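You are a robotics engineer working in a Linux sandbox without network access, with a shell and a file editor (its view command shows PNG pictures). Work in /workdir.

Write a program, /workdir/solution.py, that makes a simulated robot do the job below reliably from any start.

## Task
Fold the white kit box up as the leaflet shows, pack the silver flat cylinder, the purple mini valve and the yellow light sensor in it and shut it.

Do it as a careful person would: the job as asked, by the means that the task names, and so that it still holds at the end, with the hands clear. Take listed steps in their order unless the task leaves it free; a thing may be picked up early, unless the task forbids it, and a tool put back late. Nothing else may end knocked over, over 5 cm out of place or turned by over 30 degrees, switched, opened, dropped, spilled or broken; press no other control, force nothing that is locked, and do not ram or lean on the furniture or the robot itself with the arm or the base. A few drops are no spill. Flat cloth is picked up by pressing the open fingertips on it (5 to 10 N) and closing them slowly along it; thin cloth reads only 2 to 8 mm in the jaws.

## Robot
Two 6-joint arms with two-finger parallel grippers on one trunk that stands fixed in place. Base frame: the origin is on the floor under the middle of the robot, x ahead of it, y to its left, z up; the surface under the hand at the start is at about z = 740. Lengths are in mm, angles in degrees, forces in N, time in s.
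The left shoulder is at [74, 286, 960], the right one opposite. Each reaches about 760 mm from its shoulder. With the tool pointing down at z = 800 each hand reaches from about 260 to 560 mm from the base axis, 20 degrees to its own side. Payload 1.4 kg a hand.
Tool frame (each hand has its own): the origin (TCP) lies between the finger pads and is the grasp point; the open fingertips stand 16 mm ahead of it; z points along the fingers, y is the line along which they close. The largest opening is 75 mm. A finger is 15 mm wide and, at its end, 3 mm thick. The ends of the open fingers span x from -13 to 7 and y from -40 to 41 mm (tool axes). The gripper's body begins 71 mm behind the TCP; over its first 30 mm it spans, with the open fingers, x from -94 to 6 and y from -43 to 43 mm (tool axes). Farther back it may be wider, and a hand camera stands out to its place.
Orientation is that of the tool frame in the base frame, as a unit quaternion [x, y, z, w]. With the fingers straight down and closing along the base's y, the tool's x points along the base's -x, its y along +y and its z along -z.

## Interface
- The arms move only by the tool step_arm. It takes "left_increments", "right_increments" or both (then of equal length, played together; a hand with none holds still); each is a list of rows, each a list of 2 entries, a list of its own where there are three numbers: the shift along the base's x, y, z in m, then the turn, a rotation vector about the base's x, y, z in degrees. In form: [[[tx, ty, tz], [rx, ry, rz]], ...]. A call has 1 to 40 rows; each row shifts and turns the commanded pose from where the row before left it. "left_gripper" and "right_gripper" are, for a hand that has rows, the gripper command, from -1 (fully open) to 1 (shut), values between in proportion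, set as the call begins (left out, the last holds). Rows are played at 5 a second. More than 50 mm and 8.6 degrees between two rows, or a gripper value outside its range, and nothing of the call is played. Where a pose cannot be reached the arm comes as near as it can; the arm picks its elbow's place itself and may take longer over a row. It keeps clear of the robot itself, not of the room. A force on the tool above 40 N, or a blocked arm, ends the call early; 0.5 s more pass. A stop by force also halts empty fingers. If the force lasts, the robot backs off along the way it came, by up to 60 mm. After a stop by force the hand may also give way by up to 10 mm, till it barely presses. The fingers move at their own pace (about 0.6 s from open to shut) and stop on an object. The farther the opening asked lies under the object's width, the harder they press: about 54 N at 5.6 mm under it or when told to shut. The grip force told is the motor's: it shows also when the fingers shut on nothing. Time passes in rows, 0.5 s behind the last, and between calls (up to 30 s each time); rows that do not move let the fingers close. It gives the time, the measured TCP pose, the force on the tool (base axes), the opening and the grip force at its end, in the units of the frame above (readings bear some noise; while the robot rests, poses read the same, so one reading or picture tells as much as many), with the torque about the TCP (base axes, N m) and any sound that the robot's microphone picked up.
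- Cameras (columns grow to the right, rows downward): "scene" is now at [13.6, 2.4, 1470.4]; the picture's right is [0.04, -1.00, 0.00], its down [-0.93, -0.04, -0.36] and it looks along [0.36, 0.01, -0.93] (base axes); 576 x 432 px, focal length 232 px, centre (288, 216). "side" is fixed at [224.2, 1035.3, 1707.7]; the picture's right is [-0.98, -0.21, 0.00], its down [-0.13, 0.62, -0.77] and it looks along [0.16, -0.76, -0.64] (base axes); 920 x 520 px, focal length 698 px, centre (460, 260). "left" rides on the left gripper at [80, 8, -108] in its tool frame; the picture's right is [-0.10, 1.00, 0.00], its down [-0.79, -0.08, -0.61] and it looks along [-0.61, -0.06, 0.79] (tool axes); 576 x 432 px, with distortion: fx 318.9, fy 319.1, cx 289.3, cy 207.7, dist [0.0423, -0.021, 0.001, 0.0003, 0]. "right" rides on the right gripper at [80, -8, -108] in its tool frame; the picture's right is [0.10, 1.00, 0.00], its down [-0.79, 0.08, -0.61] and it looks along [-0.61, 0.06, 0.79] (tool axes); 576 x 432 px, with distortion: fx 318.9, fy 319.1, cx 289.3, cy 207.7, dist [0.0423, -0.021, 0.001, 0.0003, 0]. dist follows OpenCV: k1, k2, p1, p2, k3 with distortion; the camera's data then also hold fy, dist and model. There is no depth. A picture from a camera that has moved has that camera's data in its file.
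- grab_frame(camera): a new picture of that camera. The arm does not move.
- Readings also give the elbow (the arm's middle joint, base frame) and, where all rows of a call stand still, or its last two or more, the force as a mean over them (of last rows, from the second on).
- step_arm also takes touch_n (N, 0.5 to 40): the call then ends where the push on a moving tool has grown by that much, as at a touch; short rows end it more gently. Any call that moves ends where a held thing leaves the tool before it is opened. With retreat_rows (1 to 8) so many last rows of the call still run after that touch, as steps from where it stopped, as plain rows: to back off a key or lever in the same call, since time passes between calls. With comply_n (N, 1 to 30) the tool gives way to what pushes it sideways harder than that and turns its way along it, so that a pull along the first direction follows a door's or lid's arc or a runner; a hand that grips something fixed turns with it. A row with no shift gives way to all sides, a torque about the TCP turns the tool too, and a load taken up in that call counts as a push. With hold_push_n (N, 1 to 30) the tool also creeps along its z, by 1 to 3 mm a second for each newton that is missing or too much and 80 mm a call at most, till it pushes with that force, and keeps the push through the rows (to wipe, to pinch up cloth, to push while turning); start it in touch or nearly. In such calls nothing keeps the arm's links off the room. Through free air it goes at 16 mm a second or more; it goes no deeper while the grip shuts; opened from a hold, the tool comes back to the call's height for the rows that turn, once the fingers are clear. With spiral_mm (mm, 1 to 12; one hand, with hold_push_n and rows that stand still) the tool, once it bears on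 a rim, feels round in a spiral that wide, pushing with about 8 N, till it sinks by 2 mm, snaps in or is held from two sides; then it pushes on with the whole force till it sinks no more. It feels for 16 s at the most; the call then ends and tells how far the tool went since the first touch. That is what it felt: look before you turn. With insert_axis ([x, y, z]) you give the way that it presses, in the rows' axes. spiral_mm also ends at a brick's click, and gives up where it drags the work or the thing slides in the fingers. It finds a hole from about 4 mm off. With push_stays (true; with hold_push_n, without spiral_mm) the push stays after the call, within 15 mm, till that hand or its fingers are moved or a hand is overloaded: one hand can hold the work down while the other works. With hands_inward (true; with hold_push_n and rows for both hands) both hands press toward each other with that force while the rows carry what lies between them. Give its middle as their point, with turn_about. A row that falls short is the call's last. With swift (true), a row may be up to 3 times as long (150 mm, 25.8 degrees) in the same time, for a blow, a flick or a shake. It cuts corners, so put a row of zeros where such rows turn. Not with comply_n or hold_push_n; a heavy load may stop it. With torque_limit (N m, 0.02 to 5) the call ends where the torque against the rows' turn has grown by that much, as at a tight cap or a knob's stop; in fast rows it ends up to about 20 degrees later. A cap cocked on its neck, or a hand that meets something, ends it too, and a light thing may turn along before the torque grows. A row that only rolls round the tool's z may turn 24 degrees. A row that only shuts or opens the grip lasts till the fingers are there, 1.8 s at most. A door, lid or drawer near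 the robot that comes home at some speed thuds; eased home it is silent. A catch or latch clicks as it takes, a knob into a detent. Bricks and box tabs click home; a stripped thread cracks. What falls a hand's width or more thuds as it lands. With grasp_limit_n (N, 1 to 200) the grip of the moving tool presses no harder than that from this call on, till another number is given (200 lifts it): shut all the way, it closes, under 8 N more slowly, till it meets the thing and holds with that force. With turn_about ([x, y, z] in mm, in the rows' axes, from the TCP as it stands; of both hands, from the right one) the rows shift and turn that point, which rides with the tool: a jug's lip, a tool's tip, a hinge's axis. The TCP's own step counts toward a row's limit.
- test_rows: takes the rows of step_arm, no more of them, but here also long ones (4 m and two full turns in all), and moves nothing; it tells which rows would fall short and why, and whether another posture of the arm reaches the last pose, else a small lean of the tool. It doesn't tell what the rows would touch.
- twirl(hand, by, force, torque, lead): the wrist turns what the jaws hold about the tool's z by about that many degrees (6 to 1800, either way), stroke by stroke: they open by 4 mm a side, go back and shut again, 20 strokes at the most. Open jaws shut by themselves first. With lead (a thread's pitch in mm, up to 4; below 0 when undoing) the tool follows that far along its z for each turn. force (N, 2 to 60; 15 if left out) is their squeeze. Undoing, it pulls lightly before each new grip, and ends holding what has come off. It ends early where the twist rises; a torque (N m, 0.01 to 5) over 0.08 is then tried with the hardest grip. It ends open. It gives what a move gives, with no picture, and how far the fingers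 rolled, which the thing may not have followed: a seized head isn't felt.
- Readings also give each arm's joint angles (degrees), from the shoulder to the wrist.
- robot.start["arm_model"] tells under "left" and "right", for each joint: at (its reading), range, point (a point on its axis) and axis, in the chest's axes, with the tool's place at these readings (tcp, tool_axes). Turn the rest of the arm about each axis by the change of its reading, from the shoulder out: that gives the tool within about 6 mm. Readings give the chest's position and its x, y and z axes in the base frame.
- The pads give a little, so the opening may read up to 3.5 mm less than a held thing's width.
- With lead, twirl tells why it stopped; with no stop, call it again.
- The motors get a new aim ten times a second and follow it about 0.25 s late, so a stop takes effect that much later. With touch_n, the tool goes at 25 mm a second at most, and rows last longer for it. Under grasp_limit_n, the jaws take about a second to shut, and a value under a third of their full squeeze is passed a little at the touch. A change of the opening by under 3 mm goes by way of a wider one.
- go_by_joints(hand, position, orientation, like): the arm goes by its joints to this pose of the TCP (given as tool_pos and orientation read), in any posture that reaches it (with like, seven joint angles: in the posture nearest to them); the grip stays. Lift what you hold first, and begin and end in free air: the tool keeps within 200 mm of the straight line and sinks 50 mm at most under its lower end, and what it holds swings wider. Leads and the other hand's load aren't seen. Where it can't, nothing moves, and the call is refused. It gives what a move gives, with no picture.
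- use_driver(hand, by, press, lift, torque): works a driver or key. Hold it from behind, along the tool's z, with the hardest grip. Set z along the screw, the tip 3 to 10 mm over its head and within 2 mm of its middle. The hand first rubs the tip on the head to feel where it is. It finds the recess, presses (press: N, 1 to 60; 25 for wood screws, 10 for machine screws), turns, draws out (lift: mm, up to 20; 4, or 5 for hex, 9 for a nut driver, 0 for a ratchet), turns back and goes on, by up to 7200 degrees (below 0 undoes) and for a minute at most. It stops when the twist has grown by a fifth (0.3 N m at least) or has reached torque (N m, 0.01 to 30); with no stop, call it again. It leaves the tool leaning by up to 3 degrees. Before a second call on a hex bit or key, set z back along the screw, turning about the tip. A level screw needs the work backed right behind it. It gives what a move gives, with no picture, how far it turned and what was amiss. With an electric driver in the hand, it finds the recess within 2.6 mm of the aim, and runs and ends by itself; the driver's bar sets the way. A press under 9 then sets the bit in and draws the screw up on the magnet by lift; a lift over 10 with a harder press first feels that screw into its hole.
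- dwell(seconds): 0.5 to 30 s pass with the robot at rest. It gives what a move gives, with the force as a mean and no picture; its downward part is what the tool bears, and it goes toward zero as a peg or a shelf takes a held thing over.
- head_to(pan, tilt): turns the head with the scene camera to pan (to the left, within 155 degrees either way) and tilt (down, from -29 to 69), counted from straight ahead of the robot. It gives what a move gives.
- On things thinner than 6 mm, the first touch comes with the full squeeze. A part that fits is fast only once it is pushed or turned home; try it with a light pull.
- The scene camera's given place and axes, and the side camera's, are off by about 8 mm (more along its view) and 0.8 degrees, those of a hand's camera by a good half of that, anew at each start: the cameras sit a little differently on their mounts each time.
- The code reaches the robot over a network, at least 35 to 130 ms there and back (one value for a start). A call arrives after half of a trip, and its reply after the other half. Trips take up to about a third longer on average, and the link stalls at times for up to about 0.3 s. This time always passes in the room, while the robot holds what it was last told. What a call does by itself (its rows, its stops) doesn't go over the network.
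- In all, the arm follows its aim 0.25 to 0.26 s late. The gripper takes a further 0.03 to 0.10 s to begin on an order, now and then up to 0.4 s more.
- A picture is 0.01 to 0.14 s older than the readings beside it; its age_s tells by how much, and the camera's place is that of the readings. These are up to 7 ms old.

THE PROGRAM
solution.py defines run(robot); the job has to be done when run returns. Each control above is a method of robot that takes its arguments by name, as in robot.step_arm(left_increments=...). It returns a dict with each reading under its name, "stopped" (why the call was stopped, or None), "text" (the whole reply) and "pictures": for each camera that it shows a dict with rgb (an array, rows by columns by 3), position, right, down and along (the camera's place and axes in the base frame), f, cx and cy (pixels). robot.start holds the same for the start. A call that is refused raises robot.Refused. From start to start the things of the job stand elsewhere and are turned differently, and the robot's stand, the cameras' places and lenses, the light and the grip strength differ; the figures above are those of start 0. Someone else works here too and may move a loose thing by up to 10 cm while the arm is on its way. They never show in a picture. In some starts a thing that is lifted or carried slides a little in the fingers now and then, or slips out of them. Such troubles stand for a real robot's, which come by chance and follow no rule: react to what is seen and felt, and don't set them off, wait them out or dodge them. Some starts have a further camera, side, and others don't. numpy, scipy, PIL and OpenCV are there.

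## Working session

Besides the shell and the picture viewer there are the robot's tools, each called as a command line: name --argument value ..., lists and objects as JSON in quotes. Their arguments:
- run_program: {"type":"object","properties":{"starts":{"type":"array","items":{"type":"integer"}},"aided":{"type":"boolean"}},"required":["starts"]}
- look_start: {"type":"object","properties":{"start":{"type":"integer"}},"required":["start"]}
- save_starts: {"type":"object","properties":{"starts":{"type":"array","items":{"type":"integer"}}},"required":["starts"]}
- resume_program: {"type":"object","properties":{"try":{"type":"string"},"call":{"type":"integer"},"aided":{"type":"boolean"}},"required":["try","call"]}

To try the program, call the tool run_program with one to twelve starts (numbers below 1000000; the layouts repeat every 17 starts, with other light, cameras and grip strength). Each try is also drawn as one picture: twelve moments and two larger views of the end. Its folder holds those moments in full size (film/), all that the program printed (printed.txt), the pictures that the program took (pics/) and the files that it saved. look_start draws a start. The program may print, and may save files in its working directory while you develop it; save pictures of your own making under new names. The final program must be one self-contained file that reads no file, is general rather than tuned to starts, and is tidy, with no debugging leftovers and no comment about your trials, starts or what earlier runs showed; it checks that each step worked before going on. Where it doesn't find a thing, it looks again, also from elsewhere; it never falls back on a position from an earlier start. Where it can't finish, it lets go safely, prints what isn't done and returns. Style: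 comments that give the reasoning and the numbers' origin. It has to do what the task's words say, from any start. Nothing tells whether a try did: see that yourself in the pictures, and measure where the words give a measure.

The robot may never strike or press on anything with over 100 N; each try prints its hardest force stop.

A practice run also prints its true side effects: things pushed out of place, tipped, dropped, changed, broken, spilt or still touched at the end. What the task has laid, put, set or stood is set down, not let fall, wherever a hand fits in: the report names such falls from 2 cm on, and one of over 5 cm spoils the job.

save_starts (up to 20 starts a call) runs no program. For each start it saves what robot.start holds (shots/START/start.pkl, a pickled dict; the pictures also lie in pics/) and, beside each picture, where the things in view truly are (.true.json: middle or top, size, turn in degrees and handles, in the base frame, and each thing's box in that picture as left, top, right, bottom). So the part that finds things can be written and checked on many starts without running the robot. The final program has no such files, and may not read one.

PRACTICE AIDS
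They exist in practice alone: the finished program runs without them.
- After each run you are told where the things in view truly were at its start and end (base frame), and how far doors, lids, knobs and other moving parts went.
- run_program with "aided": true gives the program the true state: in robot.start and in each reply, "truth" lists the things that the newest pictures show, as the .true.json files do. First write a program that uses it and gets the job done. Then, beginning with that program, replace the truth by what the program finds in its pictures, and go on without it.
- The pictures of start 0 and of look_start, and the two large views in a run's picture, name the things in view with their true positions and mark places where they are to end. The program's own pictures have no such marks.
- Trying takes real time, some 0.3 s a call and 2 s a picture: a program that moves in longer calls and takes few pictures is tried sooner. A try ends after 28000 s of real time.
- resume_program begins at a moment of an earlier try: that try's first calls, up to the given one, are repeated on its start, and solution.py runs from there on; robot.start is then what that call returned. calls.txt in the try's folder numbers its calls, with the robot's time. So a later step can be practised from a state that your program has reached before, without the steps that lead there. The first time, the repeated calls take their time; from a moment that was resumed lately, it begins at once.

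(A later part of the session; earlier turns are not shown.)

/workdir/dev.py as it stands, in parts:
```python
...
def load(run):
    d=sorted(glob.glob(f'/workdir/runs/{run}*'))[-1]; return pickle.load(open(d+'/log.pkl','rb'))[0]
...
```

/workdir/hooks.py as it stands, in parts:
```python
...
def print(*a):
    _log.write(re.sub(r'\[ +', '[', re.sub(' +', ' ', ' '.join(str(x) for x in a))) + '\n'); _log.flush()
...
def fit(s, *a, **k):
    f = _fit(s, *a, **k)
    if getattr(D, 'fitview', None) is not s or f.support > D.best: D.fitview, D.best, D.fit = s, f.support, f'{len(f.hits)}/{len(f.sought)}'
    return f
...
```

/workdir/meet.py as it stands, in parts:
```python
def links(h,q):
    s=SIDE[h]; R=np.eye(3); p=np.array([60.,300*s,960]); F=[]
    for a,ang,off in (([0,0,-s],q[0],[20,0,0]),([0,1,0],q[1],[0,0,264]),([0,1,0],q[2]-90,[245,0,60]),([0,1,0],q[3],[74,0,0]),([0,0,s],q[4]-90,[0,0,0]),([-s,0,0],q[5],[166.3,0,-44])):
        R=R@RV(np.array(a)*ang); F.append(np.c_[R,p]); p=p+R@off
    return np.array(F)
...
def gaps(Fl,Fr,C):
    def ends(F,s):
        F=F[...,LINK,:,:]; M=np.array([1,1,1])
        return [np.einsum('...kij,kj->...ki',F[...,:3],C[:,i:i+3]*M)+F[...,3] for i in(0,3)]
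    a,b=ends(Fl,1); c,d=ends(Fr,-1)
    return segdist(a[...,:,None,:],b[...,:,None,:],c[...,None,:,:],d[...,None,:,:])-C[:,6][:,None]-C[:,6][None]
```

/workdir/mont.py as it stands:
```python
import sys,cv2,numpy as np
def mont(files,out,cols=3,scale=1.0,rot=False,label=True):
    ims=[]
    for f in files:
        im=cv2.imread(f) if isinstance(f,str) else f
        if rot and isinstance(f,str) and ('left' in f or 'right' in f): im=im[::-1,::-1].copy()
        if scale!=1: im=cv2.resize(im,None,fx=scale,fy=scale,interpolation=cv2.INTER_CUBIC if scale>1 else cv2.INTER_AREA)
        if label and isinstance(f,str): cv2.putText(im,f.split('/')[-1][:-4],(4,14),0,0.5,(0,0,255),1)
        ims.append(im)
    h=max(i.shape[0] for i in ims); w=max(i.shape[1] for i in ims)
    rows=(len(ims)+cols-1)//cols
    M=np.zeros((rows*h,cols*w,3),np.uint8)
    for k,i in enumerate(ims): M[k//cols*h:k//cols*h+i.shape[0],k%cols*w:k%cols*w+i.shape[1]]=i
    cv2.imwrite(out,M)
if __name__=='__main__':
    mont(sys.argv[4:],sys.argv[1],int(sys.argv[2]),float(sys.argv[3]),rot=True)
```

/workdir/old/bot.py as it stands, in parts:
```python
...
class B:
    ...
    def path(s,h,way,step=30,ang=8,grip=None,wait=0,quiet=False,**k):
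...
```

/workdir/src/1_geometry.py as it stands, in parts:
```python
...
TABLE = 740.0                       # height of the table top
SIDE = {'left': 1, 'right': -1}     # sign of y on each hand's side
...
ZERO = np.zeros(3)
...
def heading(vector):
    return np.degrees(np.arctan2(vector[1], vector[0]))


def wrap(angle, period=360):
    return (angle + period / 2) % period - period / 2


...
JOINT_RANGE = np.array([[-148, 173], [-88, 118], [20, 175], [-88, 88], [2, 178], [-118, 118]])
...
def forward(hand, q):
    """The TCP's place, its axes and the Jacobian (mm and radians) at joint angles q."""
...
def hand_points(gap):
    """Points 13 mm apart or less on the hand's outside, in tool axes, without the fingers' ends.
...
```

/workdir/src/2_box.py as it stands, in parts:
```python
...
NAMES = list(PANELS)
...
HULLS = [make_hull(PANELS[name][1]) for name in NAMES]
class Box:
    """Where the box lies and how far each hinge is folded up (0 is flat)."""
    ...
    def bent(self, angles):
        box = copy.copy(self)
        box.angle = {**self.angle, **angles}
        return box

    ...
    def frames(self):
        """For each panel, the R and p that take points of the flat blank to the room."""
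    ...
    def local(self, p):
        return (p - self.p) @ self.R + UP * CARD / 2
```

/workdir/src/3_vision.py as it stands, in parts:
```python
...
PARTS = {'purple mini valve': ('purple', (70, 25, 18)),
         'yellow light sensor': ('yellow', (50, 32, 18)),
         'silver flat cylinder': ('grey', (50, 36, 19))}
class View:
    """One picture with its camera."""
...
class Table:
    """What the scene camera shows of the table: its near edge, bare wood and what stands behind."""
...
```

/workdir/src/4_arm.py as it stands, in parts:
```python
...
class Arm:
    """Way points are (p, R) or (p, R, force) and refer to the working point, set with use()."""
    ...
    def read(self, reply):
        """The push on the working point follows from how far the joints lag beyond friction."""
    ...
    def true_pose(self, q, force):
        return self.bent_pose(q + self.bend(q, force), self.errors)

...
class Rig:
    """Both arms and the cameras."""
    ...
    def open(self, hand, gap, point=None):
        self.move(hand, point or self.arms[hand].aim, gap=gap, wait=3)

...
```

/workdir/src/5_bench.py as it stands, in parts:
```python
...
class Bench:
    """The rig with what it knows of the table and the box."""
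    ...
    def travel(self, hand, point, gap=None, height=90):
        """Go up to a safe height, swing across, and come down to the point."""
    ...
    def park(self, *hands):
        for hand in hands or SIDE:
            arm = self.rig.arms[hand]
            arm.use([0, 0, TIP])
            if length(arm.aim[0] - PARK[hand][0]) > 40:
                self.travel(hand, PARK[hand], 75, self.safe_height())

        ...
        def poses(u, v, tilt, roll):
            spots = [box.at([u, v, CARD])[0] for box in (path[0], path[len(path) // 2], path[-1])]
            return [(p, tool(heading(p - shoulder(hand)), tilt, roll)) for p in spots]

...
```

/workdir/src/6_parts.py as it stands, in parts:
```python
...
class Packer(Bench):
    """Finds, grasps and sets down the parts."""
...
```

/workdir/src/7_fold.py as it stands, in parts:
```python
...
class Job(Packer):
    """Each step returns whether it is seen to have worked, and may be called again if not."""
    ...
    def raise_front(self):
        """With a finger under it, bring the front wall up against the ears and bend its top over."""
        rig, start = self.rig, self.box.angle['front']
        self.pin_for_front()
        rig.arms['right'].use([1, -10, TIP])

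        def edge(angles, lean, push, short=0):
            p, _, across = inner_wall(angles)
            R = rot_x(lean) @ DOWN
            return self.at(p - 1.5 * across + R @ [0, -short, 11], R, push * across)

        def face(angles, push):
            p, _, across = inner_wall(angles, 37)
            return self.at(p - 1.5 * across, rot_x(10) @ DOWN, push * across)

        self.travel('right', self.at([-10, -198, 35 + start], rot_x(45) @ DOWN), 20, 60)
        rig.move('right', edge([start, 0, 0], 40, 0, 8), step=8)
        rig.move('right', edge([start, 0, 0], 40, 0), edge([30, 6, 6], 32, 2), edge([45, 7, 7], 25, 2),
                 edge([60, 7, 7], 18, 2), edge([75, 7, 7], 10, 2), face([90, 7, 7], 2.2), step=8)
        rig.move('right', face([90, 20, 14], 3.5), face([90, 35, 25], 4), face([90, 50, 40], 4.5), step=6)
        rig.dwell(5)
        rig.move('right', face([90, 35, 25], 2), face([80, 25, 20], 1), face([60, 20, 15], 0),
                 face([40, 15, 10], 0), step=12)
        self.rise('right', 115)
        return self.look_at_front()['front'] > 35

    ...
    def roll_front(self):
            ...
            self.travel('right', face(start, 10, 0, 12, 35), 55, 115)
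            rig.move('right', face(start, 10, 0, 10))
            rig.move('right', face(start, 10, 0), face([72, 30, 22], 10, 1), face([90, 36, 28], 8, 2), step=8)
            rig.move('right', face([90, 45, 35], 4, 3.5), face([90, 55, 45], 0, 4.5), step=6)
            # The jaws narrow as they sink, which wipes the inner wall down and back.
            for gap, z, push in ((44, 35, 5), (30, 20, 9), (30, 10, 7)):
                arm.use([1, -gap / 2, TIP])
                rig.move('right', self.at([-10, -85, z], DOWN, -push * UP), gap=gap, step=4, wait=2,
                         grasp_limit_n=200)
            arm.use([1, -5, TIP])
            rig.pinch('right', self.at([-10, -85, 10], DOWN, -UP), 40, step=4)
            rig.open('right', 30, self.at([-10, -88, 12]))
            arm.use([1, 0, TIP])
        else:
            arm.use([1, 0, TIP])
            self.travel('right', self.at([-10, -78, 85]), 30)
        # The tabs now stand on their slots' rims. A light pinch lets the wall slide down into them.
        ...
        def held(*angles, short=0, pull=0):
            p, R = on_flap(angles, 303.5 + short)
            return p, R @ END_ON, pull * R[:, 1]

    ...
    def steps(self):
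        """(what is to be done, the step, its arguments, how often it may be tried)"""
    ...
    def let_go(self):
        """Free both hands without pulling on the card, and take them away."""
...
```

```bash
cd /workdir && sed -n 331,600p src/7_fold.py; cat hooks.py dry.py meet.py dv.py
```

```text
        def on_flap(angles, v, w=0):
            return self.box.bent(dict(zip(('back', 'lid', 'flap'), angles))).spot('flap', [25, v, w])

        def under(angles, short=0):
            R = self.box.R @ rot_x(-50) @ DOWN
            return on_flap(angles, 323.5, -1.5)[0] + 17 * R[:, 2] + short * self.box.R[:, 1], R

        def held(*angles, short=0, pull=0):
            p, R = on_flap(angles, 303.5 + short)
            return p, R @ END_ON, pull * R[:, 1]

        self.travel('left', under(start, 40), 40, 60)
        rig.move('left', under(start), step=10)
        rig.move('left', *[under(start + t * ([20, 22, 0] - start)) for t in (0.33, 0.67, 1)], step=12)
        arm.use([0, 0, TIP])
        rig.pinch('left', held(20, 22, 0), 40, step=4)
        # A slight pull keeps the strip taut, so that it is the back wall's crease that gives.
        rig.move('left', held(35, 18, -8, pull=2), held(50, 18, -15, pull=2), step=12)
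        rig.move('left', *[held(*angles, pull=2) for angles in (
            (60, 18, -22), (70, 18, -30), (80, 19, -38), (91, 22, -48))], step=15)
        rig.move('left', held(80, 20, -38), held(70, 18, -30), held(55, 16, -24), held(42, 14, -18), step=20)
        rig.open('left', 30)
        rig.move('left', held(42, 14, -18, short=60))
        return self.look_at_lid(*[{'back': back, 'lid': 11, 'flap': -17 * (back > 10)}
                                  for back in (42, 35, 28, 20, 0)])['back'] > 22

    def fold_wing(self, s):
        """Pinch the wing from its outer end and wind it in with the wrist, like an ear."""
        rig, name = self.rig, named('wing', s)
        self.pin_for_lid()
        rig.arms['left'].use([0, 0, TIP])

        def to(angle, short=0, wrist=None):
            p = self.box.bent({name: angle}).spot(name, [119 * s, 251.7 + short, 0])[0]
            R = self.box.bent({name: angle if wrist is None else wrist}).spot(name, ZERO)[1]
            return p, R @ END_ON @ rot_z(90 - 90 * s)

        # Square on the near wing, the gripper's body would meet the robot's plate.
        start = self.box.angle[name]
        wrist = next((a for a in np.arange(max(start, 15 - 15 * s), start + 60, 3)
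                      if joint_room('left', *to(start, 45, a)) > 6), start + 60)
        p, R = to(start, 55, wrist)
        self.travel('left', (p + [40, 0, 50], R), 44, 150)
        rig.move('left', (p, R), to(start, 25, wrist))
        rig.settle('left')
        rig.move('left', to(start, 0, wrist), step=10)
        rig.pinch('left', to(wrist), 40)
        rig.move('left', *[to(a) for a in np.linspace(wrist, 152, 13)[1:]], turn=7)
        rig.dwell(20)
        rig.move('left', *[to(a) for a in np.linspace(152, 90, 6)[1:]], turn=7)
        rig.open('left', 25)
        rig.move('left', to(90, 110))
        # Only a square wing finds its way in between the sides.
        return self.look_at_lid(*[{name: a} for a in (90, 70, 45, start)])[name] > 78

    def fold_flap(self):
        """Fold the flap only a little past square: its spring is what will keep the lid shut."""
        rig = self.rig
        self.pin_for_lid()
        rig.arms['left'].use([0, 0, TIP])
        start, back = self.box.angle['flap'], self.box.angle['back']

        def to(flap, back, short=0):
            p, R = self.box.bent({'flap': flap, 'back': back}).spot('flap', [-10, 303.5 + short, 0])
            return p, R @ rot_z(18) @ END_ON    # askew, to keep the wrist within its range

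        self.travel('left', to(start, back, 55), 44, 150)
        rig.move('left', to(start, back, 35))
        rig.settle('left')
        rig.move('left', to(start, back), step=10)
        rig.pinch('left', to(start, back), 40)
        # The lid is let down meanwhile, or the hand would end up over the other one.
        rig.move('left', *[to(a, np.interp(a, [30, 98], [back, 12]))
                           for a in np.linspace(start, 98, 12)[1:]], turn=7)
        rig.dwell(5)
        rig.move('left', *[to(*each) for each in np.linspace([98, 12], [55, 28], 5)[1:]], turn=7)
        rig.open('left', 30)
        rig.move('left', to(55, 28, 45))
        self.park('left')
        return self.look_at_lid(*[{'back': b, 'flap': f} for b, f in (
            (28, 52), (22, 52), (34, 52), (28, 25), (back, start))])['flap'] > 35

    def push_lid(self):
        """Push the lid over from behind until the wings have entered and the flap hangs over the
        front wall. The right hand holds the front wall down until the flap needs its place."""
        rig = self.rig
        self.pin('right', -10, -74, rot_y(-15) @ rot_x(42) @ DOWN, 10, 48)
        rig.arms['left'].use([1, 0, TIP])
        start = self.box.angle['back'], self.box.angle['lid']

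        def to(back, lid, r, push=0, short=0):
            p, R = self.box.bent({'back': back, 'lid': lid}).spot('lid', [0, 129.6 + r, -3.5 - short])
            pitch = np.interp(back + lid, [35, 60, 115, 152], [8, 20, 40, 50])
            return p, self.box.R @ rot_x(pitch - 90) @ DOWN, push * R[:, 2]

        p, R, _ = to(*start, 110, short=15)
        self.travel('left', (p - 110 * R[:, 2] + 70 * UP, R), 0, 150)
        rig.move('left', (p - 90 * R[:, 2], R), (p, R))
        rig.settle('left')
        way = ((45, 14, 97, 1.3), (55, 16, 90, 1.5), (65, 17, 82, 1.7), (78, 20, 76, 2), (90, 24, 75, 2.3))
        rig.move('left', to(*start, 110), *[to(*each) for each in way if sum(each[:2]) > sum(start)], step=12)
        rig.move('left', to(90, 32, 76, 2.7), to(90, 40, 77, 3), to(90, 48, 78, 3), to(90, 54, 78, 3), step=6)
        p, R = rig.arms['right'].aim
        self.pins.pop('right')
        rig.move('right', (p, R), (p + self.box.R @ [0, -40, 25], R), (p + self.box.R @ [0, -60, 70], R))
        rig.move('left', to(90, 62, 78, 3), step=5)
        self.expect({'back': 90, 'lid': 62})

    def shut(self):
        """Tuck the flap in behind the front wall and press the lid level."""
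        rig, right, left = self.rig, self.rig.arms['right'], self.rig.arms['left']
        self.push_lid()
        offset = ZERO

        def to(v, z, push=0, press=0, lean=0):
            return self.at([0, v, z] + offset, rot_x(lean) @ DOWN, [0, push, -press])

        # The right hand's inner finger takes over the lid, with the outer one before the flap.
        right.use([1, -30, TIP])
        rig.swing('right', to(-105, 160), 60)
        rig.move('right', to(-101, 125, lean=4))
        rig.settle('right')
        rig.move('right', to(-99, 102, 0, 1.3, 4), step=6)
        # The left fingers stand behind the back wall, or the light box would slide off the push.
        p, R = left.aim
        left.use([-5, 0, TIP])
        rig.move('left', left.aim, (p + self.box.R @ [0, 50, 25], R), (self.at([0, 120, 90])[0], R))
        R = tool(-90, 41)
        rig.swing('left', self.at([0, 120, 50], R), 50)
        for v, z, step in ((96, 16, 25), (88, 11, 4)):
            rig.move('left', self.at([0, v, z], R), step=step)
            rig.settle('left')
        rig.move('left', self.at([0, 88, 7.5], R, -4 * UP), self.at([0, 88, 7.5], R, [0, -2, -15]), step=4)
        offset = np.array([0, np.clip(self.where('left')[1] - 88, -4, 4), 0])
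        # The outer pad folds the flap back until it lies flat on it, its edge over the opening.
        rig.move('right', to(-90, 95, 0, 1.3, 4), to(-85, 89, 0.5, 1.4, 4), step=5)
        rig.move('right', to(-78, 87, 4, 2.2, 3), to(-70, 85, 7, 2.8, 2), to(-61, 84, 9, 3.3), step=3)
        # The pads don't slide on card, so hand, flap and lid turn as one about the lid's hinge.
        hinge, (p, R) = self.at([0, 86, 49.5])[0], right.aim
        turn = self.box.R @ rot_x(np.degrees((self.where('right')[2] - 60) / 140)) @ self.box.R.T
        p = np.r_[p[:2], right.tip()[0][2]]
        rig.move('right', (hinge + turn @ (p - hinge), turn @ R, turn @ right.force), step=3, turn=1.5)
        # The flap's edge is inside. The outer finger lets go, and the inner one presses on.
        right.use([1, 30, TIP])
        p, R = right.tip()
        right.use([1, 37.5, TIP])
        right.aim = (p + 7.5 * R[:, 1], R)
        rig.move('right', (p, R, -2.4 * UP), gap=75, step=2, wait=3)
        R = self.box.R @ rot_x(-3) @ DOWN
        rig.move('right', (p, R, -3 * UP), turn=3)
        for push in (6, 9, 12, 15):
            rig.move('right', (np.r_[p[:2], TABLE + 51], R, -push * UP), step=3)
            if self.where('right')[2] < 52:
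                break
        self.rise('right', 120)
        self.rise('left', 120)
        self.expect({'lid': 90, 'flap': 90})
        self.park()
        rig.dwell(5)
        return self.look_at_lid({}, *[dict(zip(('back', 'lid', 'flap'), angles)) for angles in (
            (88, 75, 95), (60, 40, 65), (50, 30, 60), (40, 25, 60))])['lid'] > 84

    def choose_places(self):
        edge = self.table.edge
        x = np.clip(edge + 115, 356, 385) if edge > 228 else max(360, edge + 157)
        self.work_place, self.lid_place = np.array([x, -55, 0.0]), np.array([400, -103, 16.0])

    def steps(self):
        """(what is to be done, the step, its arguments, how often it may be tried)"""
        yield 'finding the blank', self.begin, (), 2
        yield 'calibrating the arms', self.calibrate, (self.first_sights,), 3
        self.choose_places()
        yield 'clearing the way', self.clear_the_way, (), 12
        yield 'sliding the blank into reach', self.slide, (self.work_place,), 5
        yield 'calibrating the arms', self.calibrate, (self.working_sights,), 3
        for s in (1,) if self.overhangs() else (-1, 1):
            yield 'folding the sides up', self.loosen_side, (s,), 3
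        for s in (1, -1):
            yield 'folding the sides up', self.fold_side, (s,), 3
        for hand, s in (('right', -1), ('right', 1), ('left', 1), ('left', -1)):
            yield 'folding the ears in', self.fold_ear, (hand, s), 3
        yield 'folding the front wall up', self.loosen_front, (), 4
        yield 'folding the front wall up', self.raise_front, (), 3
        yield 'locking the inner wall', self.roll_front, (), 4
        yield 'raising the lid', self.shift_tray, (), 3
        yield 'raising the lid', self.loosen_lid, (), 4
        yield 'raising the lid', self.raise_lid, (), 3
        for s in (1, -1):
            yield 'folding the wings in', self.fold_wing, (s,), 3
        yield 'folding the flap in', self.fold_flap, (), 3
        for name in PARTS:
            yield f'packing the {name}', self.pack, (name,), 8
        yield 'shutting the lid', self.shut, (), 4

    def begin(self):
        self.find_blank()
        if abs(self.box.place[2]) > 90:
            self.rig.mirror()
            self.head = None
            self.box = None
            self.find_blank()
        return True

    def let_go(self):
        """Free both hands without pulling on the card, and take them away."""
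        rig = self.rig
        for arm in rig.arms.values():
            arm.let_rest()
        if self.held:
            hand, _, _, (p, R), gap = self.held
            if abs(rig.arms[hand].gap - gap) < 8:
                self.put(p, R, self.safe_height())
            self.held = None
        self.pins.clear()
        for hand, arm in rig.arms.items():
            p, R = arm.aim
            if p[2] < TABLE + self.safe_height():
                rig.open(hand, min(arm.gap + 16, 75))
                back = next((d for d in (55, 35, 15) if joint_room(hand, p - d * R[:, 2], R, arm.point) > 1), 0)
                rig.move(hand, (p - back * R[:, 2], R), step=12)
        self.park()

    def attempt(self, step, arguments, tries):
        upset = False
        for _ in range(tries):
            try:
                if upset:
                    self.let_go()
                    if self.box:
                        self.find_box()
                    upset = False
                if step(*arguments):
                    return True
            except Setback as setback:
                print(f'Beginning the step anew: {setback}.')
                upset = True
        return False


END_ON = np.array([[-1, 0, 0], [0, 0, -1], [0, -1, 0.0]])   # fingers toward -v, astride the card


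def run(robot):
    job = Job(robot)
    for what, *step in job.steps():
        if not job.attempt(*step):
            print(f'Not done: {what}, and all that comes after it.')
            break
    for _ in range(3):
        try:
            return job.let_go()
        except Setback as setback:
            print(f'The hands are not clear yet: {setback}.')


# ============ development hooks ============
import base64, inspect, pickle, traceback, builtins, re
np.set_printoptions(precision=1, suppress=True, linewidth=250)
_log = open('log.txt', 'w')
def print(*a):
    _log.write(re.sub(r'\[ +', '[', re.sub(' +', ' ', ' '.join(str(x) for x in a))) + '\n'); _log.flush()
TRUE = {'back wall': 'back', 'lid': 'lid', 'lid flap': 'flap', 'front wall': 'front', 'wall top': 'top', 'inner wall': 'inner'}
for _k, _s in (('right', '+'), ('left', '-')):
    TRUE.update({_k + ' side': 'side' + _s, _k + ' front ear': 'front ear' + _s, _k + ' back ear': 'back ear' + _s, _k + ' lid wing': 'wing' + _s})
class Spy:
    def __init__(s, robot, n=0): s.r, s.n, s.start, s.Refused, s.truth, s.last = robot, n, robot.start, robot.Refused, {}, None
    def __getattr__(s, name):
        def call(**k):
            r = getattr(s.r, name)(**k); s.n += 1; s.last = r; s.truth = {t['name']: t for t in r.get('truth') or []}; return r
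        return call
class D: job = spy = None; pics = []; told = {}; depth = 0
def truth():
    m = isinstance(D.job.rig.robot, Mirror); out = {}
    for n, t in D.spy.truth.items():
        if 'now' in t:
            k = TRUE.get(n[14:])
            if k: out[k.translate(str.maketrans('+-', '-+')) if m else k] = round(t['now'])
        elif n == 'white kit box' or n in PARTS:
            x, y, z = t['centre']; yaw = t['yaw']
            if m: y, yaw = -y, wrap(180 - yaw)
            out['box' if n[0] == 'w' else n.split()[-1]] = (round(x), round(y), round(yaw), round(z - 740)) + (('tilt', t['tilt']) if t.get('tilt') else ())
    return out
def news():
    t = truth(); ch = {k: v for k, v in t.items() if k not in D.told or (v != D.told[k] if isinstance(v, tuple) else abs(v - D.told[k]) > 1)}; D.told.update(ch)
    return ' '.join(f"{k.replace(' ', '_')}={str(v).replace(' ', '')}" for k, v in ch.items())
def caller():
    f = inspect.currentframe().f_back.f_back; names = []
    while f:
        if f.f_code.co_name in dir(Job) and f.f_code.co_name not in ('attempt',) and not f.f_code.co_name.startswith('_'): names.append((f.f_code.co_name, f.f_lineno))
        f = f.f_back
    return '/'.join(n for n, _ in names[::-1][:2]) + (f':{names[-1][1]}' if names else '')
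_play = Rig.play
def play(s, plans, *a, **k):
    try: _play(s, plans, *a, **k)
    finally:
        j = D.job; out = []
        for h in plans:
            arm = s.arms[h]; p = arm.tip()[0]; R = j.box.R if j.box else np.eye(3)
            out.append(f"{h[0]}{np.round(j.box.local(p) if j.box else p).astype(int)} e{np.round((p - arm.aim[0]) @ R).astype(int)} F{np.round(arm.load @ R).astype(int)} g{arm.gap:.0f}")
        known = ('stops so far', 'time', 'left_', 'right_', 'chest', 'head pan', 'left joints allow', 'right joints allow')
        extra = [l[:200] for l in D.spy.last['text'].split('\n') if l and not l.startswith(known)] if D.spy.last else []
        print(' ', D.spy.n, caller(), *out, news(), *(['NOTE', extra] if extra else []))
Rig.play = play
_picture = Rig.picture
def picture(s, camera):
    v = _picture(s, camera); j = D.job; real = list(D.spy.last['pictures'].values())[0]
    pic = s.robot.picture(real) if isinstance(s.robot, Mirror) else real
    D.pics.append(dict(n=D.spy.n, cam=camera, tag=caller(), pic={**pic, 'rgb': cv2.imencode('.png', np.ascontiguousarray(pic['rgb']))[1]}, view=v, truth=truth(), box=j.box and (j.box.place, dict(j.box.angle))))
    return v
Rig.picture = picture
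_look = Bench.look
def look(s, camera, *g):
    before = s.box.place
    try: return _look(s, camera, *g)
    finally:
        t = truth(); h = sorted({n for x in g for n in x}); D.pics[-1].update(guesses=g, result=(s.box.place, dict(s.box.angle)))
        print(' ', D.spy.n, 'LOOK', camera, 'd', s.box.place - before, 'err', s.box.place - t['box'][:3] if 'box' in t else '?', *[f'{n}={s.box.angle[n]:.0f}({t.get(n)})' for n in h], D.fit, news())
Bench.look = look
_fit = View.fit
def fit(s, *a, **k):
    f = _fit(s, *a, **k)
    if getattr(D, 'fitview', None) is not s or f.support > D.best: D.fitview, D.best, D.fit = s, f.support, f'{len(f.hits)}/{len(f.sought)}'
    return f
View.fit = fit
_part = View.find_part
def find_part(s, name, *a, **k):
    p = _part(s, name, *a, **k); print(' ', D.spy.n, 'PART', name, p, truth().get(name.split()[-1])); return p
View.find_part = find_part
_adjust = Bench.adjust
def adjust(s):
    _adjust(s); z = np.hstack([a.misfit(a.errors, s.lies) for a in s.rig.arms.values()]); print(' ', D.spy.n, 'SIGHT', D.fit, 'chi', round((z**2).sum()), len(z), s.box.place, news())
Bench.adjust = adjust
CLASSES = {c.__name__: c for c in (Job, Rig, Arm, Box, Table, View, Mirror)}
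def freeze(x):
    if isinstance(x, Spy): return ('@spy',)
    if isinstance(x, type): return None
    if isinstance(x, Mirror): return ('@mirror',)
    if isinstance(x, View): return ('@', 'View', {k: v for k, v in x.__dict__.items() if k in ('p', 'R', 'focal', 'centre', 'distortion')})
    if type(x).__name__ in CLASSES: return ('@', type(x).__name__, freeze(x.__dict__))
    if isinstance(x, dict): return {k: freeze(v) for k, v in x.items()}
    if isinstance(x, np.ndarray) and x.size > 50000 and x.dtype == np.float32: return np.uint8(np.clip(x, 0, 255))
    return x
def thaw(x):
    if isinstance(x, tuple) and x and isinstance(x[0], str):
        if x[0] == '@spy': return D.spy
        if x[0] == '@mirror': m = Mirror.__new__(Mirror); m.robot = D.spy; return m
        if x[0] == '@': o = CLASSES[x[1]].__new__(CLASSES[x[1]]); o.__dict__ = thaw(x[2]); return o
    if isinstance(x, dict): return {k: thaw(v) for k, v in x.items()}
    if isinstance(x, np.ndarray) and x.size > 50000 and x.dtype == np.uint8: return np.float32(x)
    return x
import zlib
def run(robot):
    skip = 0
    if RESUME:
        skip, n, state = pickle.loads(zlib.decompress(base64.b64decode(RESUME))); D.spy = Spy(robot, n); D.job = thaw(state); D.job.rig.refused = robot.Refused
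    else: D.spy = Spy(robot); D.job = Job(D.spy)
    job = D.job; count = [0]; real = Job.attempt
    def attempt(s, step, arguments, tries):
        k = count[0]; count[0] += 1
        if k < skip: return True
        if k >= STOP_AT: return False
        open(f'ck_{k}.pkl', 'wb').write(zlib.compress(pickle.dumps((k, D.spy.n, freeze(job)))))
        name = step.__name__ + str([a for a in arguments if isinstance(a, (str, int))] or '')
        def logged(*a):
            print('STEP', k, name, 'call', D.spy.n); ok = step(*a); print('DONE' if ok else 'FAILED', k, name); return ok
        return real(s, logged, arguments, tries)
    Job.attempt = attempt
    try: _run(robot, job)
    except Exception: print(traceback.format_exc())
    finally:
        for e in D.pics: v = e.pop('view'); e['pose'] = (v.p, v.R, v.pivot)
        pickle.dump(D.pics, open('log.pkl', 'wb')); print('END', D.spy.n, truth())
"""dry run of solution.py's main on a perfect robot: reach margins and clearances per call"""
import sys,base64,io
src=open('/workdir/solution.py').read().replace("_f=open('log.txt','w')","_f=open('/tmp/drylog.txt','w')"); exec(src); exec(open('/workdir/meet.py').read()); CAP=np.load('/workdir/v/caps.npy')
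import builtins; say=builtins.print
def cloud(gap):
    P=[];K=[]
    for z in np.arange(16,-70,-3.):
        x0=np.interp(-z,[-16,1,22,39,49,54],[-5,-20,-40,-60,-80,-105]); t=np.interp(-z,[-16,0,20,38,54],[3,8,15,22,30])
        for s in(1,-1):
            for x in np.linspace(x0,6.5,max(3,int((6.5-x0)/4))):
                for y in(0,t): P.append((x,s*(gap/2+y),z)); K.append('tip' if z>-6 else 'finger')
    for x in np.linspace(-94,6,26):
        for y in np.linspace(-43,43,22):
            for z in(-71,-101): P.append((x,y,z)); K.append('body')
    for z in np.arange(-101,-190,-6):
        for a in np.arange(0,6.3,.3): P.append((-44+32*np.cos(a),32*np.sin(a),z)); K.append('motor')
    for x in np.arange(-10,70,4): P.append((x,0,-120)); K.append('camera')
    for d in np.array(np.meshgrid(*[np.linspace(-16,16,5)]*3)).reshape(3,-1).T: P.append(d+[86,0,-114]); K.append('camera')
    return np.array(P,float),np.array(K)
from scipy.spatial import cKDTree
def hits(P,K,box):
    R,p=box.frames(); out=set()
    for i,(n,o) in enumerate(HULLS):
        X=(P-p[i])@R[i]; m=(abs(X[:,2])<3.5)&((X[:,:2]@n.T-o).max(1)<2)&(K!='tip')
        out|={f'{k}/{NAMES[i]}' for k in K[m]}
    return out
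class Fake:
    def __init__(s,b): s.b=b; s.gap={h:a.gap for h,a in b.arm.items()}; s.pose={h:a.cmd for h,a in b.arm.items()}; s.reset(); s.t=0
    def reset(s): s.m=dict(joint=99,arms=999,hands=999,plate=999,table=999,far=0); s.hit=set()
    def reply(s):
        r=dict(stopped=None,text='',truth=[],time=s.t)
        for h,a in s.b.arm.items():
            q=a.qdes; p,R,_=fk(h,q); r.update({h+'_tool_pos':p,h+'_orientation':Rot.from_matrix(R).as_quat(),h+'_joint angles':np.insert(q,2,0),h+'_finger_gap':s.gap[h],h+'_ft_force':np.zeros(3),h+'_grasp_force':0})
        return r
    def dwell(s,seconds): s.t+=seconds; return s.reply()
    def head_to(s,**k): return s.reply()
    def step_arm(s,**k):
        for h in SIDE:
            if h+'_gripper' in k: s.gap[h]=(1-k[h+'_gripper'])*37.5
        n=len(k.get('left_increments') or k['right_increments']); s.t+=n*.2+.7
        for i in range(n):
            for h in SIDE:
                if h+'_increments' in k: d,w=k[h+'_increments'][i]; s.pose[h]=(s.pose[h][0]+np.array(d)*1000,RV(w)@s.pose[h][1])
            s.m['joint']=min(s.m['joint'],*[margin(h,*s.pose[h]) for h in SIDE])
            if s.m['joint']>-99: s.m['arms']=min(s.m['arms'],gaps(*[links(h,ik(h,*s.pose[h])) for h in SIDE],CAP).min())
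            for h in SIDE:
                P=cloud(s.gap[h])[0]@s.pose[h][1].T+s.pose[h][0] if i in(0,n//2,n-1) else None
                if P is not None: s.m['plate']=min(s.m['plate'],np.hypot(np.maximum(P[:,0]-160,0),np.maximum(abs(P[:,2]-841)-25,0)).min())
        W={}
        for h,a in s.b.arm.items():
            P,K=cloud(s.gap[h]); p,R=a.tool(a.qdes,a.force); P=P@R.T+p; W[h]=P
            s.m['table']=min(s.m['table'],P[K!='tip',2].min()-740); s.m['far']=max(s.m['far'],(P[:,0]-(P[:,2]-740)*.5).max()); s.hit|={h[0]+':'+x for x in hits(P,K,s.b.box)}
        s.m['hands']=min(s.m['hands'],cKDTree(W['left']).query(W['right'])[0].min())
        return s.reply()
d=pickle.loads(base64.b64decode(RESUME)); b=Rig.__new__(Rig); b.__dict__=d; b.log=[]; b.moves=[]
for h in SIDE: a=Arm.__new__(Arm); a.__dict__=d['arm'][h]; b.arm[h]=a
x=Box(0,0,0); x.__dict__=d['box']; b.box=x
if len(sys.argv)>1: b.box=Box(*map(float,sys.argv[1:4])).but(**b.box.angle)
F=b.r=Fake(b); b.last=F.reply(); b.dry=True
Rig.look=Rig.pic=Rig.mark=Rig.settle=lambda *a,**k:None
def rep(b,h,t=''):
    if F.m['joint']!=99: say(f'{t:12s}',' '.join(f'{k} {v:3.0f}'+('!' if v<dict(joint=4,arms=15,hands=8,plate=12,table=6,far=0)[k] else ' ') for k,v in F.m.items()),*sorted(F.hit))
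    F.reset(); return rel(b,h)
def state(b): return ""
def ang(b): return {}
def sync(b,*n): pass
try: main(b)
except AssertionError as e: say('END',e)
say('time',round(F.t))
def links(h,q):
    s=SIDE[h]; R=np.eye(3); p=np.array([60.,300*s,960]); F=[]
    for a,ang,off in (([0,0,-s],q[0],[20,0,0]),([0,1,0],q[1],[0,0,264]),([0,1,0],q[2]-90,[245,0,60]),([0,1,0],q[3],[74,0,0]),([0,0,s],q[4]-90,[0,0,0]),([-s,0,0],q[5],[166.3,0,-44])):
        R=R@RV(np.array(a)*ang); F.append(np.c_[R,p]); p=p+R@off
    return np.array(F)
LINK=np.array([1,2,2,3,3,4,5,5,5,5]); CAPN='upper elbow fore wrist housing roll body camera finger+ finger-'.split()
CAP0=np.array([[0,0,0,0,0,264,45],[0,0,0,40,0,60,50],[40,0,60,245,0,60,35],[0,0,0,74,0,0,30],[74,0,0,74,0,60,32],[0,0,0,60,0,0,30],[80,-20,0,80,20,0,35],[70,0,-40,58,0,-124,15],[95,30,0,175,36,-42,8],[95,-30,0,175,-36,-42,8]],float)
def segdist(a,b,c,d):
    u,v,w=b-a,d-c,a-c; dot=lambda x,y:(x*y).sum(-1)
    A,B,C,D,E=dot(u,u)+1e-9,dot(u,v),dot(v,v)+1e-9,dot(u,w),dot(v,w)
    s=np.clip((B*E-C*D)/(A*C-B*B+1e-9),0,1); t=np.clip((B*s+E)/C,0,1); s=np.clip((B*t-D)/A,0,1)
    return np.linalg.norm(w+s[...,None]*u-t[...,None]*v,axis=-1)
def gaps(Fl,Fr,C):
    def ends(F,s):
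        F=F[...,LINK,:,:]; M=np.array([1,1,1])
        return [np.einsum('...kij,kj->...ki',F[...,:3],C[:,i:i+3]*M)+F[...,3] for i in(0,3)]
    a,b=ends(Fl,1); c,d=ends(Fr,-1)
    return segdist(a[...,:,None,:],b[...,:,None,:],c[...,None,:,:],d[...,None,:,:])-C[:,6][:,None]-C[:,6][None]
import glob,sys,pickle,time
for _f in sorted(glob.glob('/workdir/src/[1-3]*.py')): exec(compile(open(_f).read(),_f,'exec'))
np.set_printoptions(precision=1,suppress=True,linewidth=200)
from mont import mont
```

```bash
cd /workdir && ls runs/054* | head -30; ls runs | tail -3; ls shots | head -30 | tr '\n' ' '; cat t.py | head -40
```

```text
runs/054_start0:
calls.txt
film
film.png
log.pkl
log.txt
pics
printed.txt
solution.py

runs/054_start1:
calls.txt
film
film.png
log.pkl
log.txt
pics
printed.txt
solution.py

runs/054_start11:
calls.txt
film
film.png
log.pkl
log.txt
pics
printed.txt
solution.py

054_start6
054_start7
054_start8
0 1 10 11 12 13 14 15 16 2 3 4 5 6 7 8 9 from dv import *
ims=[]
for s in [0,1,3,4,5,6,7,8,11,12,14,15]:
    L=pickle.load(open(f'runs/054_start{s}/log.pkl','rb'))[0]; e=L[0]; v=View(e['reply']['pictures']['scene']); T={t['name']:t for t in e['reply']['truth']}
    k=T['white kit box']; tr=Box(*k['centre'][:2],k['yaw']); f=v.fit(tr,(12,8,5,3),[8,8,10,.8,.8,.8])
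    Q=tr.R@f.box.R.T; v.p,v.R=tr.p+Q@(v.p-f.box.p),Q@v.R; tb=Table(v,tr); out=[s]
    err=lambda p,k:None if p is None else np.r_[rot_z(-k['yaw'])[:2,:2]@(p[:2]-k['centre'][:2]),wrap(p[2]-k['yaw'],180)].round().astype(int)
    for n in PARTS: out+=[n[:3],err(v.find_part(n,np.array([450,0]),700,lambda x,y:tb.inside(x,y)>5),T[n])]
    out.append('|')
    for e in L[1:]:
        if e['cam']=='side': continue
        v=View(e['reply']['pictures'][e['cam']]); v.p,v.R,v.pivot=e['pose']; n=e['tag'].rsplit(' ',1)[0]; k={t['name']:t for t in e['reply']['truth']}.get(n,T[n])
        p=v.find_part(n,np.array(k['centre'][:2]),70); out+=[n[0]+e['tag'][-1],err(p,k)]
        if p is not None:
            im=e['reply']['pictures'][e['cam']]['rgb'][...,::-1].copy(); z=PARTS[n][1]
            for h in(0,z[2]): cv2.polylines(im,[np.int32(v.project(np.array([(x*z[0]/2,y*z[1]/2,h) for x,y in((1,1),(1,-1),(-1,-1),(-1,1))])@rot_z(p[2]).T+[*p[:2],740])+.5)],True,(0,255,0),1)
            x=v.project(np.r_[p[:2],750]); ims.append(cv2.getRectSubPix(im,(160,160),tuple(map(float,x))))
    print(*out)
mont(ims,'v/a.png',12)
```

```bash
cd /workdir && mv dry.py old/dry_old.py && cat > dry.py <<'EOF'
"""dry run on a perfect robot: python3 dry.py START [x y yaw [x y yaw]] ; margins per step"""
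import glob,sys,pickle,inspect,traceback,os
for _f in sorted(glob.glob('/workdir/src/[1-9]*.py')): exec(compile(open(_f).read(),_f,'exec'))
RV=rotation; exec(open('/workdir/meet.py').read()); CAP=np.load('/workdir/v/caps.npy')
np.set_printoptions(precision=1,suppress=True,linewidth=200)
ST=int(sys.argv[1]); ARG=list(map(float,sys.argv[2:])); V=os.environ.get('V')
start=pickle.load(open(f'shots/{ST}/start.pkl','rb'))
e=pickle.load(open(f'runs/054_start{ST if os.path.exists(f"runs/054_start{ST}") else 0}/log.pkl','rb'))[0][0]
T={t['name']:t for t in e['reply']['truth']}; k=T['white kit box']; tr=Box(*k['centre'][:2],k['yaw']); v=View(e['reply']['pictures']['scene'])
f=v.fit(tr,(12,8,5,3),[8,8,10,.8,.8,.8]); Q=tr.R@f.box.R.T; v.p,v.R=tr.p+Q@(v.p-f.box.p),Q@v.R; TB=Table(v,tr)
WHERE={n:np.r_[T[n]['centre'][:2],T[n]['yaw']] for n in PARTS}
if abs(k['yaw'])>90:
    tr=Box(tr.p[0],-tr.p[1],wrap(180-k['yaw'])); TB.far=np.roll(TB.far[::-1],1); TB.inland=np.roll(TB.inland[:,::-1],1,1); WHERE={n:p*[1,-1,-1] for n,p in WHERE.items()}
LIM=dict(joint=3,arms=12,plate=28,leaf=12,table=4)
class Fake:
    Refused=KeyError
    def __init__(s): s.start=start; s.t=0; s.gap={h:75 for h in SIDE}; s.n=0
    def reply(s):
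        r=dict(stopped=None,text='heard: click' if job.box and job.box.angle['inner']>80 else ''); s.n+=1
        for h,a in job.rig.arms.items():
            q=a.goal; p,R,_=forward(h,q); r.update({h+'_tool_pos':p,h+'_orientation':Rotation.from_matrix(R).as_quat(),h+'_joint angles':np.insert(q,2,0),h+'_finger_gap':s.gap[h]})
        return r
    def dwell(s,seconds): s.t+=seconds; return s.reply()
    def head_to(s,**k): return s.reply()
    def step_arm(s,**k):
        for h in SIDE:
            if h+'_gripper' in k: s.gap[h]=max((1-k[h+'_gripper'])*37.5,{45:25,12:9,25:9}.get(k.get('grasp_limit_n'),0))
        s.t+=len(k.get('left_increments') or k['right_increments'])*.2+.7; return s.reply()
F=Fake(); job=Job(F); REC={h:[] for h in SIDE}; M={}; HIT={}
_lead=Arm.lead
def lead(s,q,force): c=_lead(s,q,force); REC[s.hand].append((q,force,c)); return c
Arm.lead=lead
def where():
    f=inspect.currentframe().f_back; n=[]
    while f:
        if f.f_code.co_name in dir(Job) and f.f_code.co_name!='attempt': n.append(f'{f.f_code.co_name}:{f.f_lineno}')
        f=f.f_back
    return '/'.join(n[::-1][:2])
_play=Rig.play; LAST={}
def play(s,plans,gaps_=None,*a,**k):
    g0=dict(F.gap); _play(s,plans,gaps_,*a,**k); w=where()
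    def note(key,val):
        if val<M.get(key,(999,))[0]: M[key]=(val,w)
    for i in range(max(map(len,REC.values()))):
        for h in SIDE:
            if REC[h]: LAST[h]=REC[h][min(i,len(REC[h])-1)]
            elif h not in LAST: LAST[h]=(s.arms[h].q,ZERO,s.arms[h].q)
        note('arms',gaps(*[links(h,LAST[h][2]) for h in SIDE],CAP).min())
        for h in plans:
            q,force,c=LAST[h]; note('joint',min((c-JOINT_RANGE[:,0]).min(),(JOINT_RANGE[:,1]-c).min()))
            H=hand_points(round(F.gap[h] if i>2 else g0[h])); p,R,_=forward(h,c); P=H@R.T+p
            note('plate',np.hypot(np.hypot(np.maximum(P[:,0]-160,0),np.maximum(abs(P[:,2]-841)-25,0)),np.maximum(abs(P[:,1])-435,0)).min())
            p,R=s.arms[h].true_pose(q,force); P=H@R.T+p
            note('leaf',(np.interp(P[:,1],TB.YS,TB.far)+.45*(P[:,2]-TABLE)-P[:,0]).min()); note('table',P[:,2].min()-TABLE)
            if job.box:
                if not force.any(): P=np.vstack([P]+[p+R@[x,y*(F.gap[h]/2+1),z] for x in(-4,5) for y in(-1,1) for z in(4,15)]*('travel' in w or 'park' in w))
                for name,Rp,pp,(nn,o) in zip(NAMES,*job.box.frames(),HULLS):
                    X=(P-pp)@Rp
                    if ((abs(X[:,2])<5)&((X[:,:2]@nn.T-o).max(1)<2)).any(): HIT.setdefault(h[0]+':'+name.replace(' ',''),w)
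    for h in SIDE: REC[h].clear()
    if V: print('   ',w,*[f'{h[0]}{np.round(job.box.local(s.arms[h].aim[0]) if job.box else 0)} z{np.round(job.box.R.T@s.arms[h].aim[1][:,2]*10) if job.box else 0} q{np.round(s.arms[h].goal)}' for h in plans])
Rig.play=play
def begin(s): s.park(); s.box,s.table=tr,TB; return True
Job.begin=begin; Bench.find_box=lambda s:s.park(); Bench.scene=lambda s,*a:None
def calibrate(s,poses):
    for h in ('right','left'):
        P=poses(h); print('   sights',h,len(P))
        for p in P: s.travel(h,p,75,70)
        s.park(h)
    return True
Bench.calibrate=calibrate
def look(s,camera,*g):
    w=where()
    if g:
        pick=g[0]
        if 'loosen_side' in w and len(g)==2: pick=g[1]
        if 'look_at_front' in w: pick=g[2] if 'raise' in w else g[5]
        if 'raise_lid' in w: pick=g[1]
        s.box=s.box.bent(pick)
    return s.box.angle
Bench.look=look
Packer.locate=lambda s,name,view=None:(s.park(),WHERE[name])[1]; Packer.spy=lambda s,h,name,near,reach:WHERE[name]
_put=Packer.put
def put(s,p,R,h): n=s.held[1]; WHERE[n]=np.r_[p[:2],heading(R[:,0])]; print('   put',n,WHERE[n],'tilt',s.held[2]); _put(s,p,R,h)
Packer.put=put
_pull=Packer.pull_in
def pull(s,h,n,p): _pull(s,h,n,p); WHERE[n]=np.r_[s.rig.arms[h].aim[0][:2],p[2]]; print('   pulled',n,WHERE[n])
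Packer.pull_in=pull
_choose=Job.choose_places
def choose(s):
    t=time.time(); _choose(s)
    if ARG: s.work_place=np.array(ARG[:3])
    if ARG[3:]: s.lid_place=np.array(ARG[3:6])
    print('places',s.work_place,s.lid_place,'edge',TB.edge,'far',TB.far.min(),'box',s.box.place,{n[:3]:p for n,p in WHERE.items()},round(time.time()-t,1))
Job.choose_places=choose
import time
for what,step,args,tries in job.steps():
    for _ in range(tries):
        try: ok=step(*args)
        except Setback as e: ok=True; print('SETBACK',e,[f'{x.name}:{x.lineno}' for x in traceback.extract_tb(e.__traceback__)[1:3]]); [REC[h].clear() for h in SIDE]; job.let_go()
        if ok: break
    else: print('never done')
    print(f'{step.__name__}{args if step.__name__!="calibrate" else ""}'[:26].ljust(26),*[f'{k} {v:.0f}'+(f'!({w})' if v<LIM[k] else '') for k,(v,w) in M.items() if v<LIM[k]+25 or k=='joint'],*[f'{k}({w})' for k,w in HIT.items()]); M.clear(); HIT.clear()
job.let_go(); print('time',round(F.t),'calls',F.n)
EOF
time python3 dry.py 0
```

```text
begin()                    joint 9
   sights right 4
   sights left 4
calibrate                  joint 9
places [360. -55.   0.] [ 400. -103.   16.] edge 200.0 far 596.0 box [ 336. -121.   -1.] {'pur': array([ 571., -339.,  -53.]), 'yel': array([ 548., -484.,  134.]), 'sil': array([525., 406.,  67.])} 0.0
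clear_the_way()           
slide(array([360., -55.,   joint 9 plate 45 table 25
   sights right 8
   sights left 8
calibrate                  joint 9 plate 39
SETBACK a pose is beyond the reach of the right arm ['loosen_side:50', 'over_side:38']
loosen_side(-1,)           joint 9 plate 11!(loosen_side:49/pin:95) table 18
SETBACK a pose is beyond the reach of the right arm ['loosen_side:75', 'over_side:38']
loosen_side(1,)            joint 9 plate 0!(loosen_side:50/over_side:38) table 15
SETBACK a pose is beyond the reach of the right arm ['fold_side:83', 'over_side:38']
fold_side(1,)              joint 9 plate 50 table 15
fold_side(-1,)             joint 12 plate 0!(fold_side:83/over_side:38) table 13
fold_ear('right', -1)      joint 10 plate 16!(fold_ear:123/travel:67) table 18
fold_ear('right', 1)       joint 28
fold_ear('left', 1)        joint 13 table 19 l:back(fold_ear:123/travel:67)
fold_ear('left', -1)       joint 12 plate 32
loosen_front()             joint 31 table 10
raise_front()              joint 34 table 23
roll_front()               joint 31 r:inner(roll_front:235) r:front(roll_front:243) r:top(roll_front:243)
shift_tray()               joint 32 table 20 l:base(shift_tray:269/travel:67) r:front(shift_tray:277) r:top(shift_tray:277) r:inner(shift_tray:277)
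loosen_lid()               joint 31 plate 44 table 10
raise_lid()                arms 7!(raise_lid:350) joint 26 plate 34 table 27
fold_wing(1,)              joint 11 l:flap(fold_wing:379) l:lid(fold_wing:379)
fold_wing(-1,)             joint 13 plate 9!(fold_wing:377) l:flap(fold_wing:379) l:lid(fold_wing:379)
fold_flap()                joint 9 plate 37 l:flap(fold_flap:404) l:lid(fold_flap:404)
   put purple mini valve [442.3 -90.9 -74. ] tilt 10
pack('purple mini valve',) joint 8 table 22 r:base(pack:189/park:84)
   put yellow light sensor [ 400. -103.  -74.] tilt 10
pack('yellow light sensor' joint 5 table 22
   put silver flat cylinder [ 353.6 -100.7  106. ] tilt 10
pack('silver flat cylinder joint 4 table 22
shut()                     arms 23 joint 6 plate 10!(shut:443/push_lid:429) table 18 l:flap(shut:443/push_lid:428) l:lid(shut:443/push_lid:432) l:wing+(shut:443/push_lid:432) r:flap(shut:468) r:lid(shut:473)
time 1058 calls 318
real	0m17.652s
user	0m17.256s
sys	0m0.167s
```

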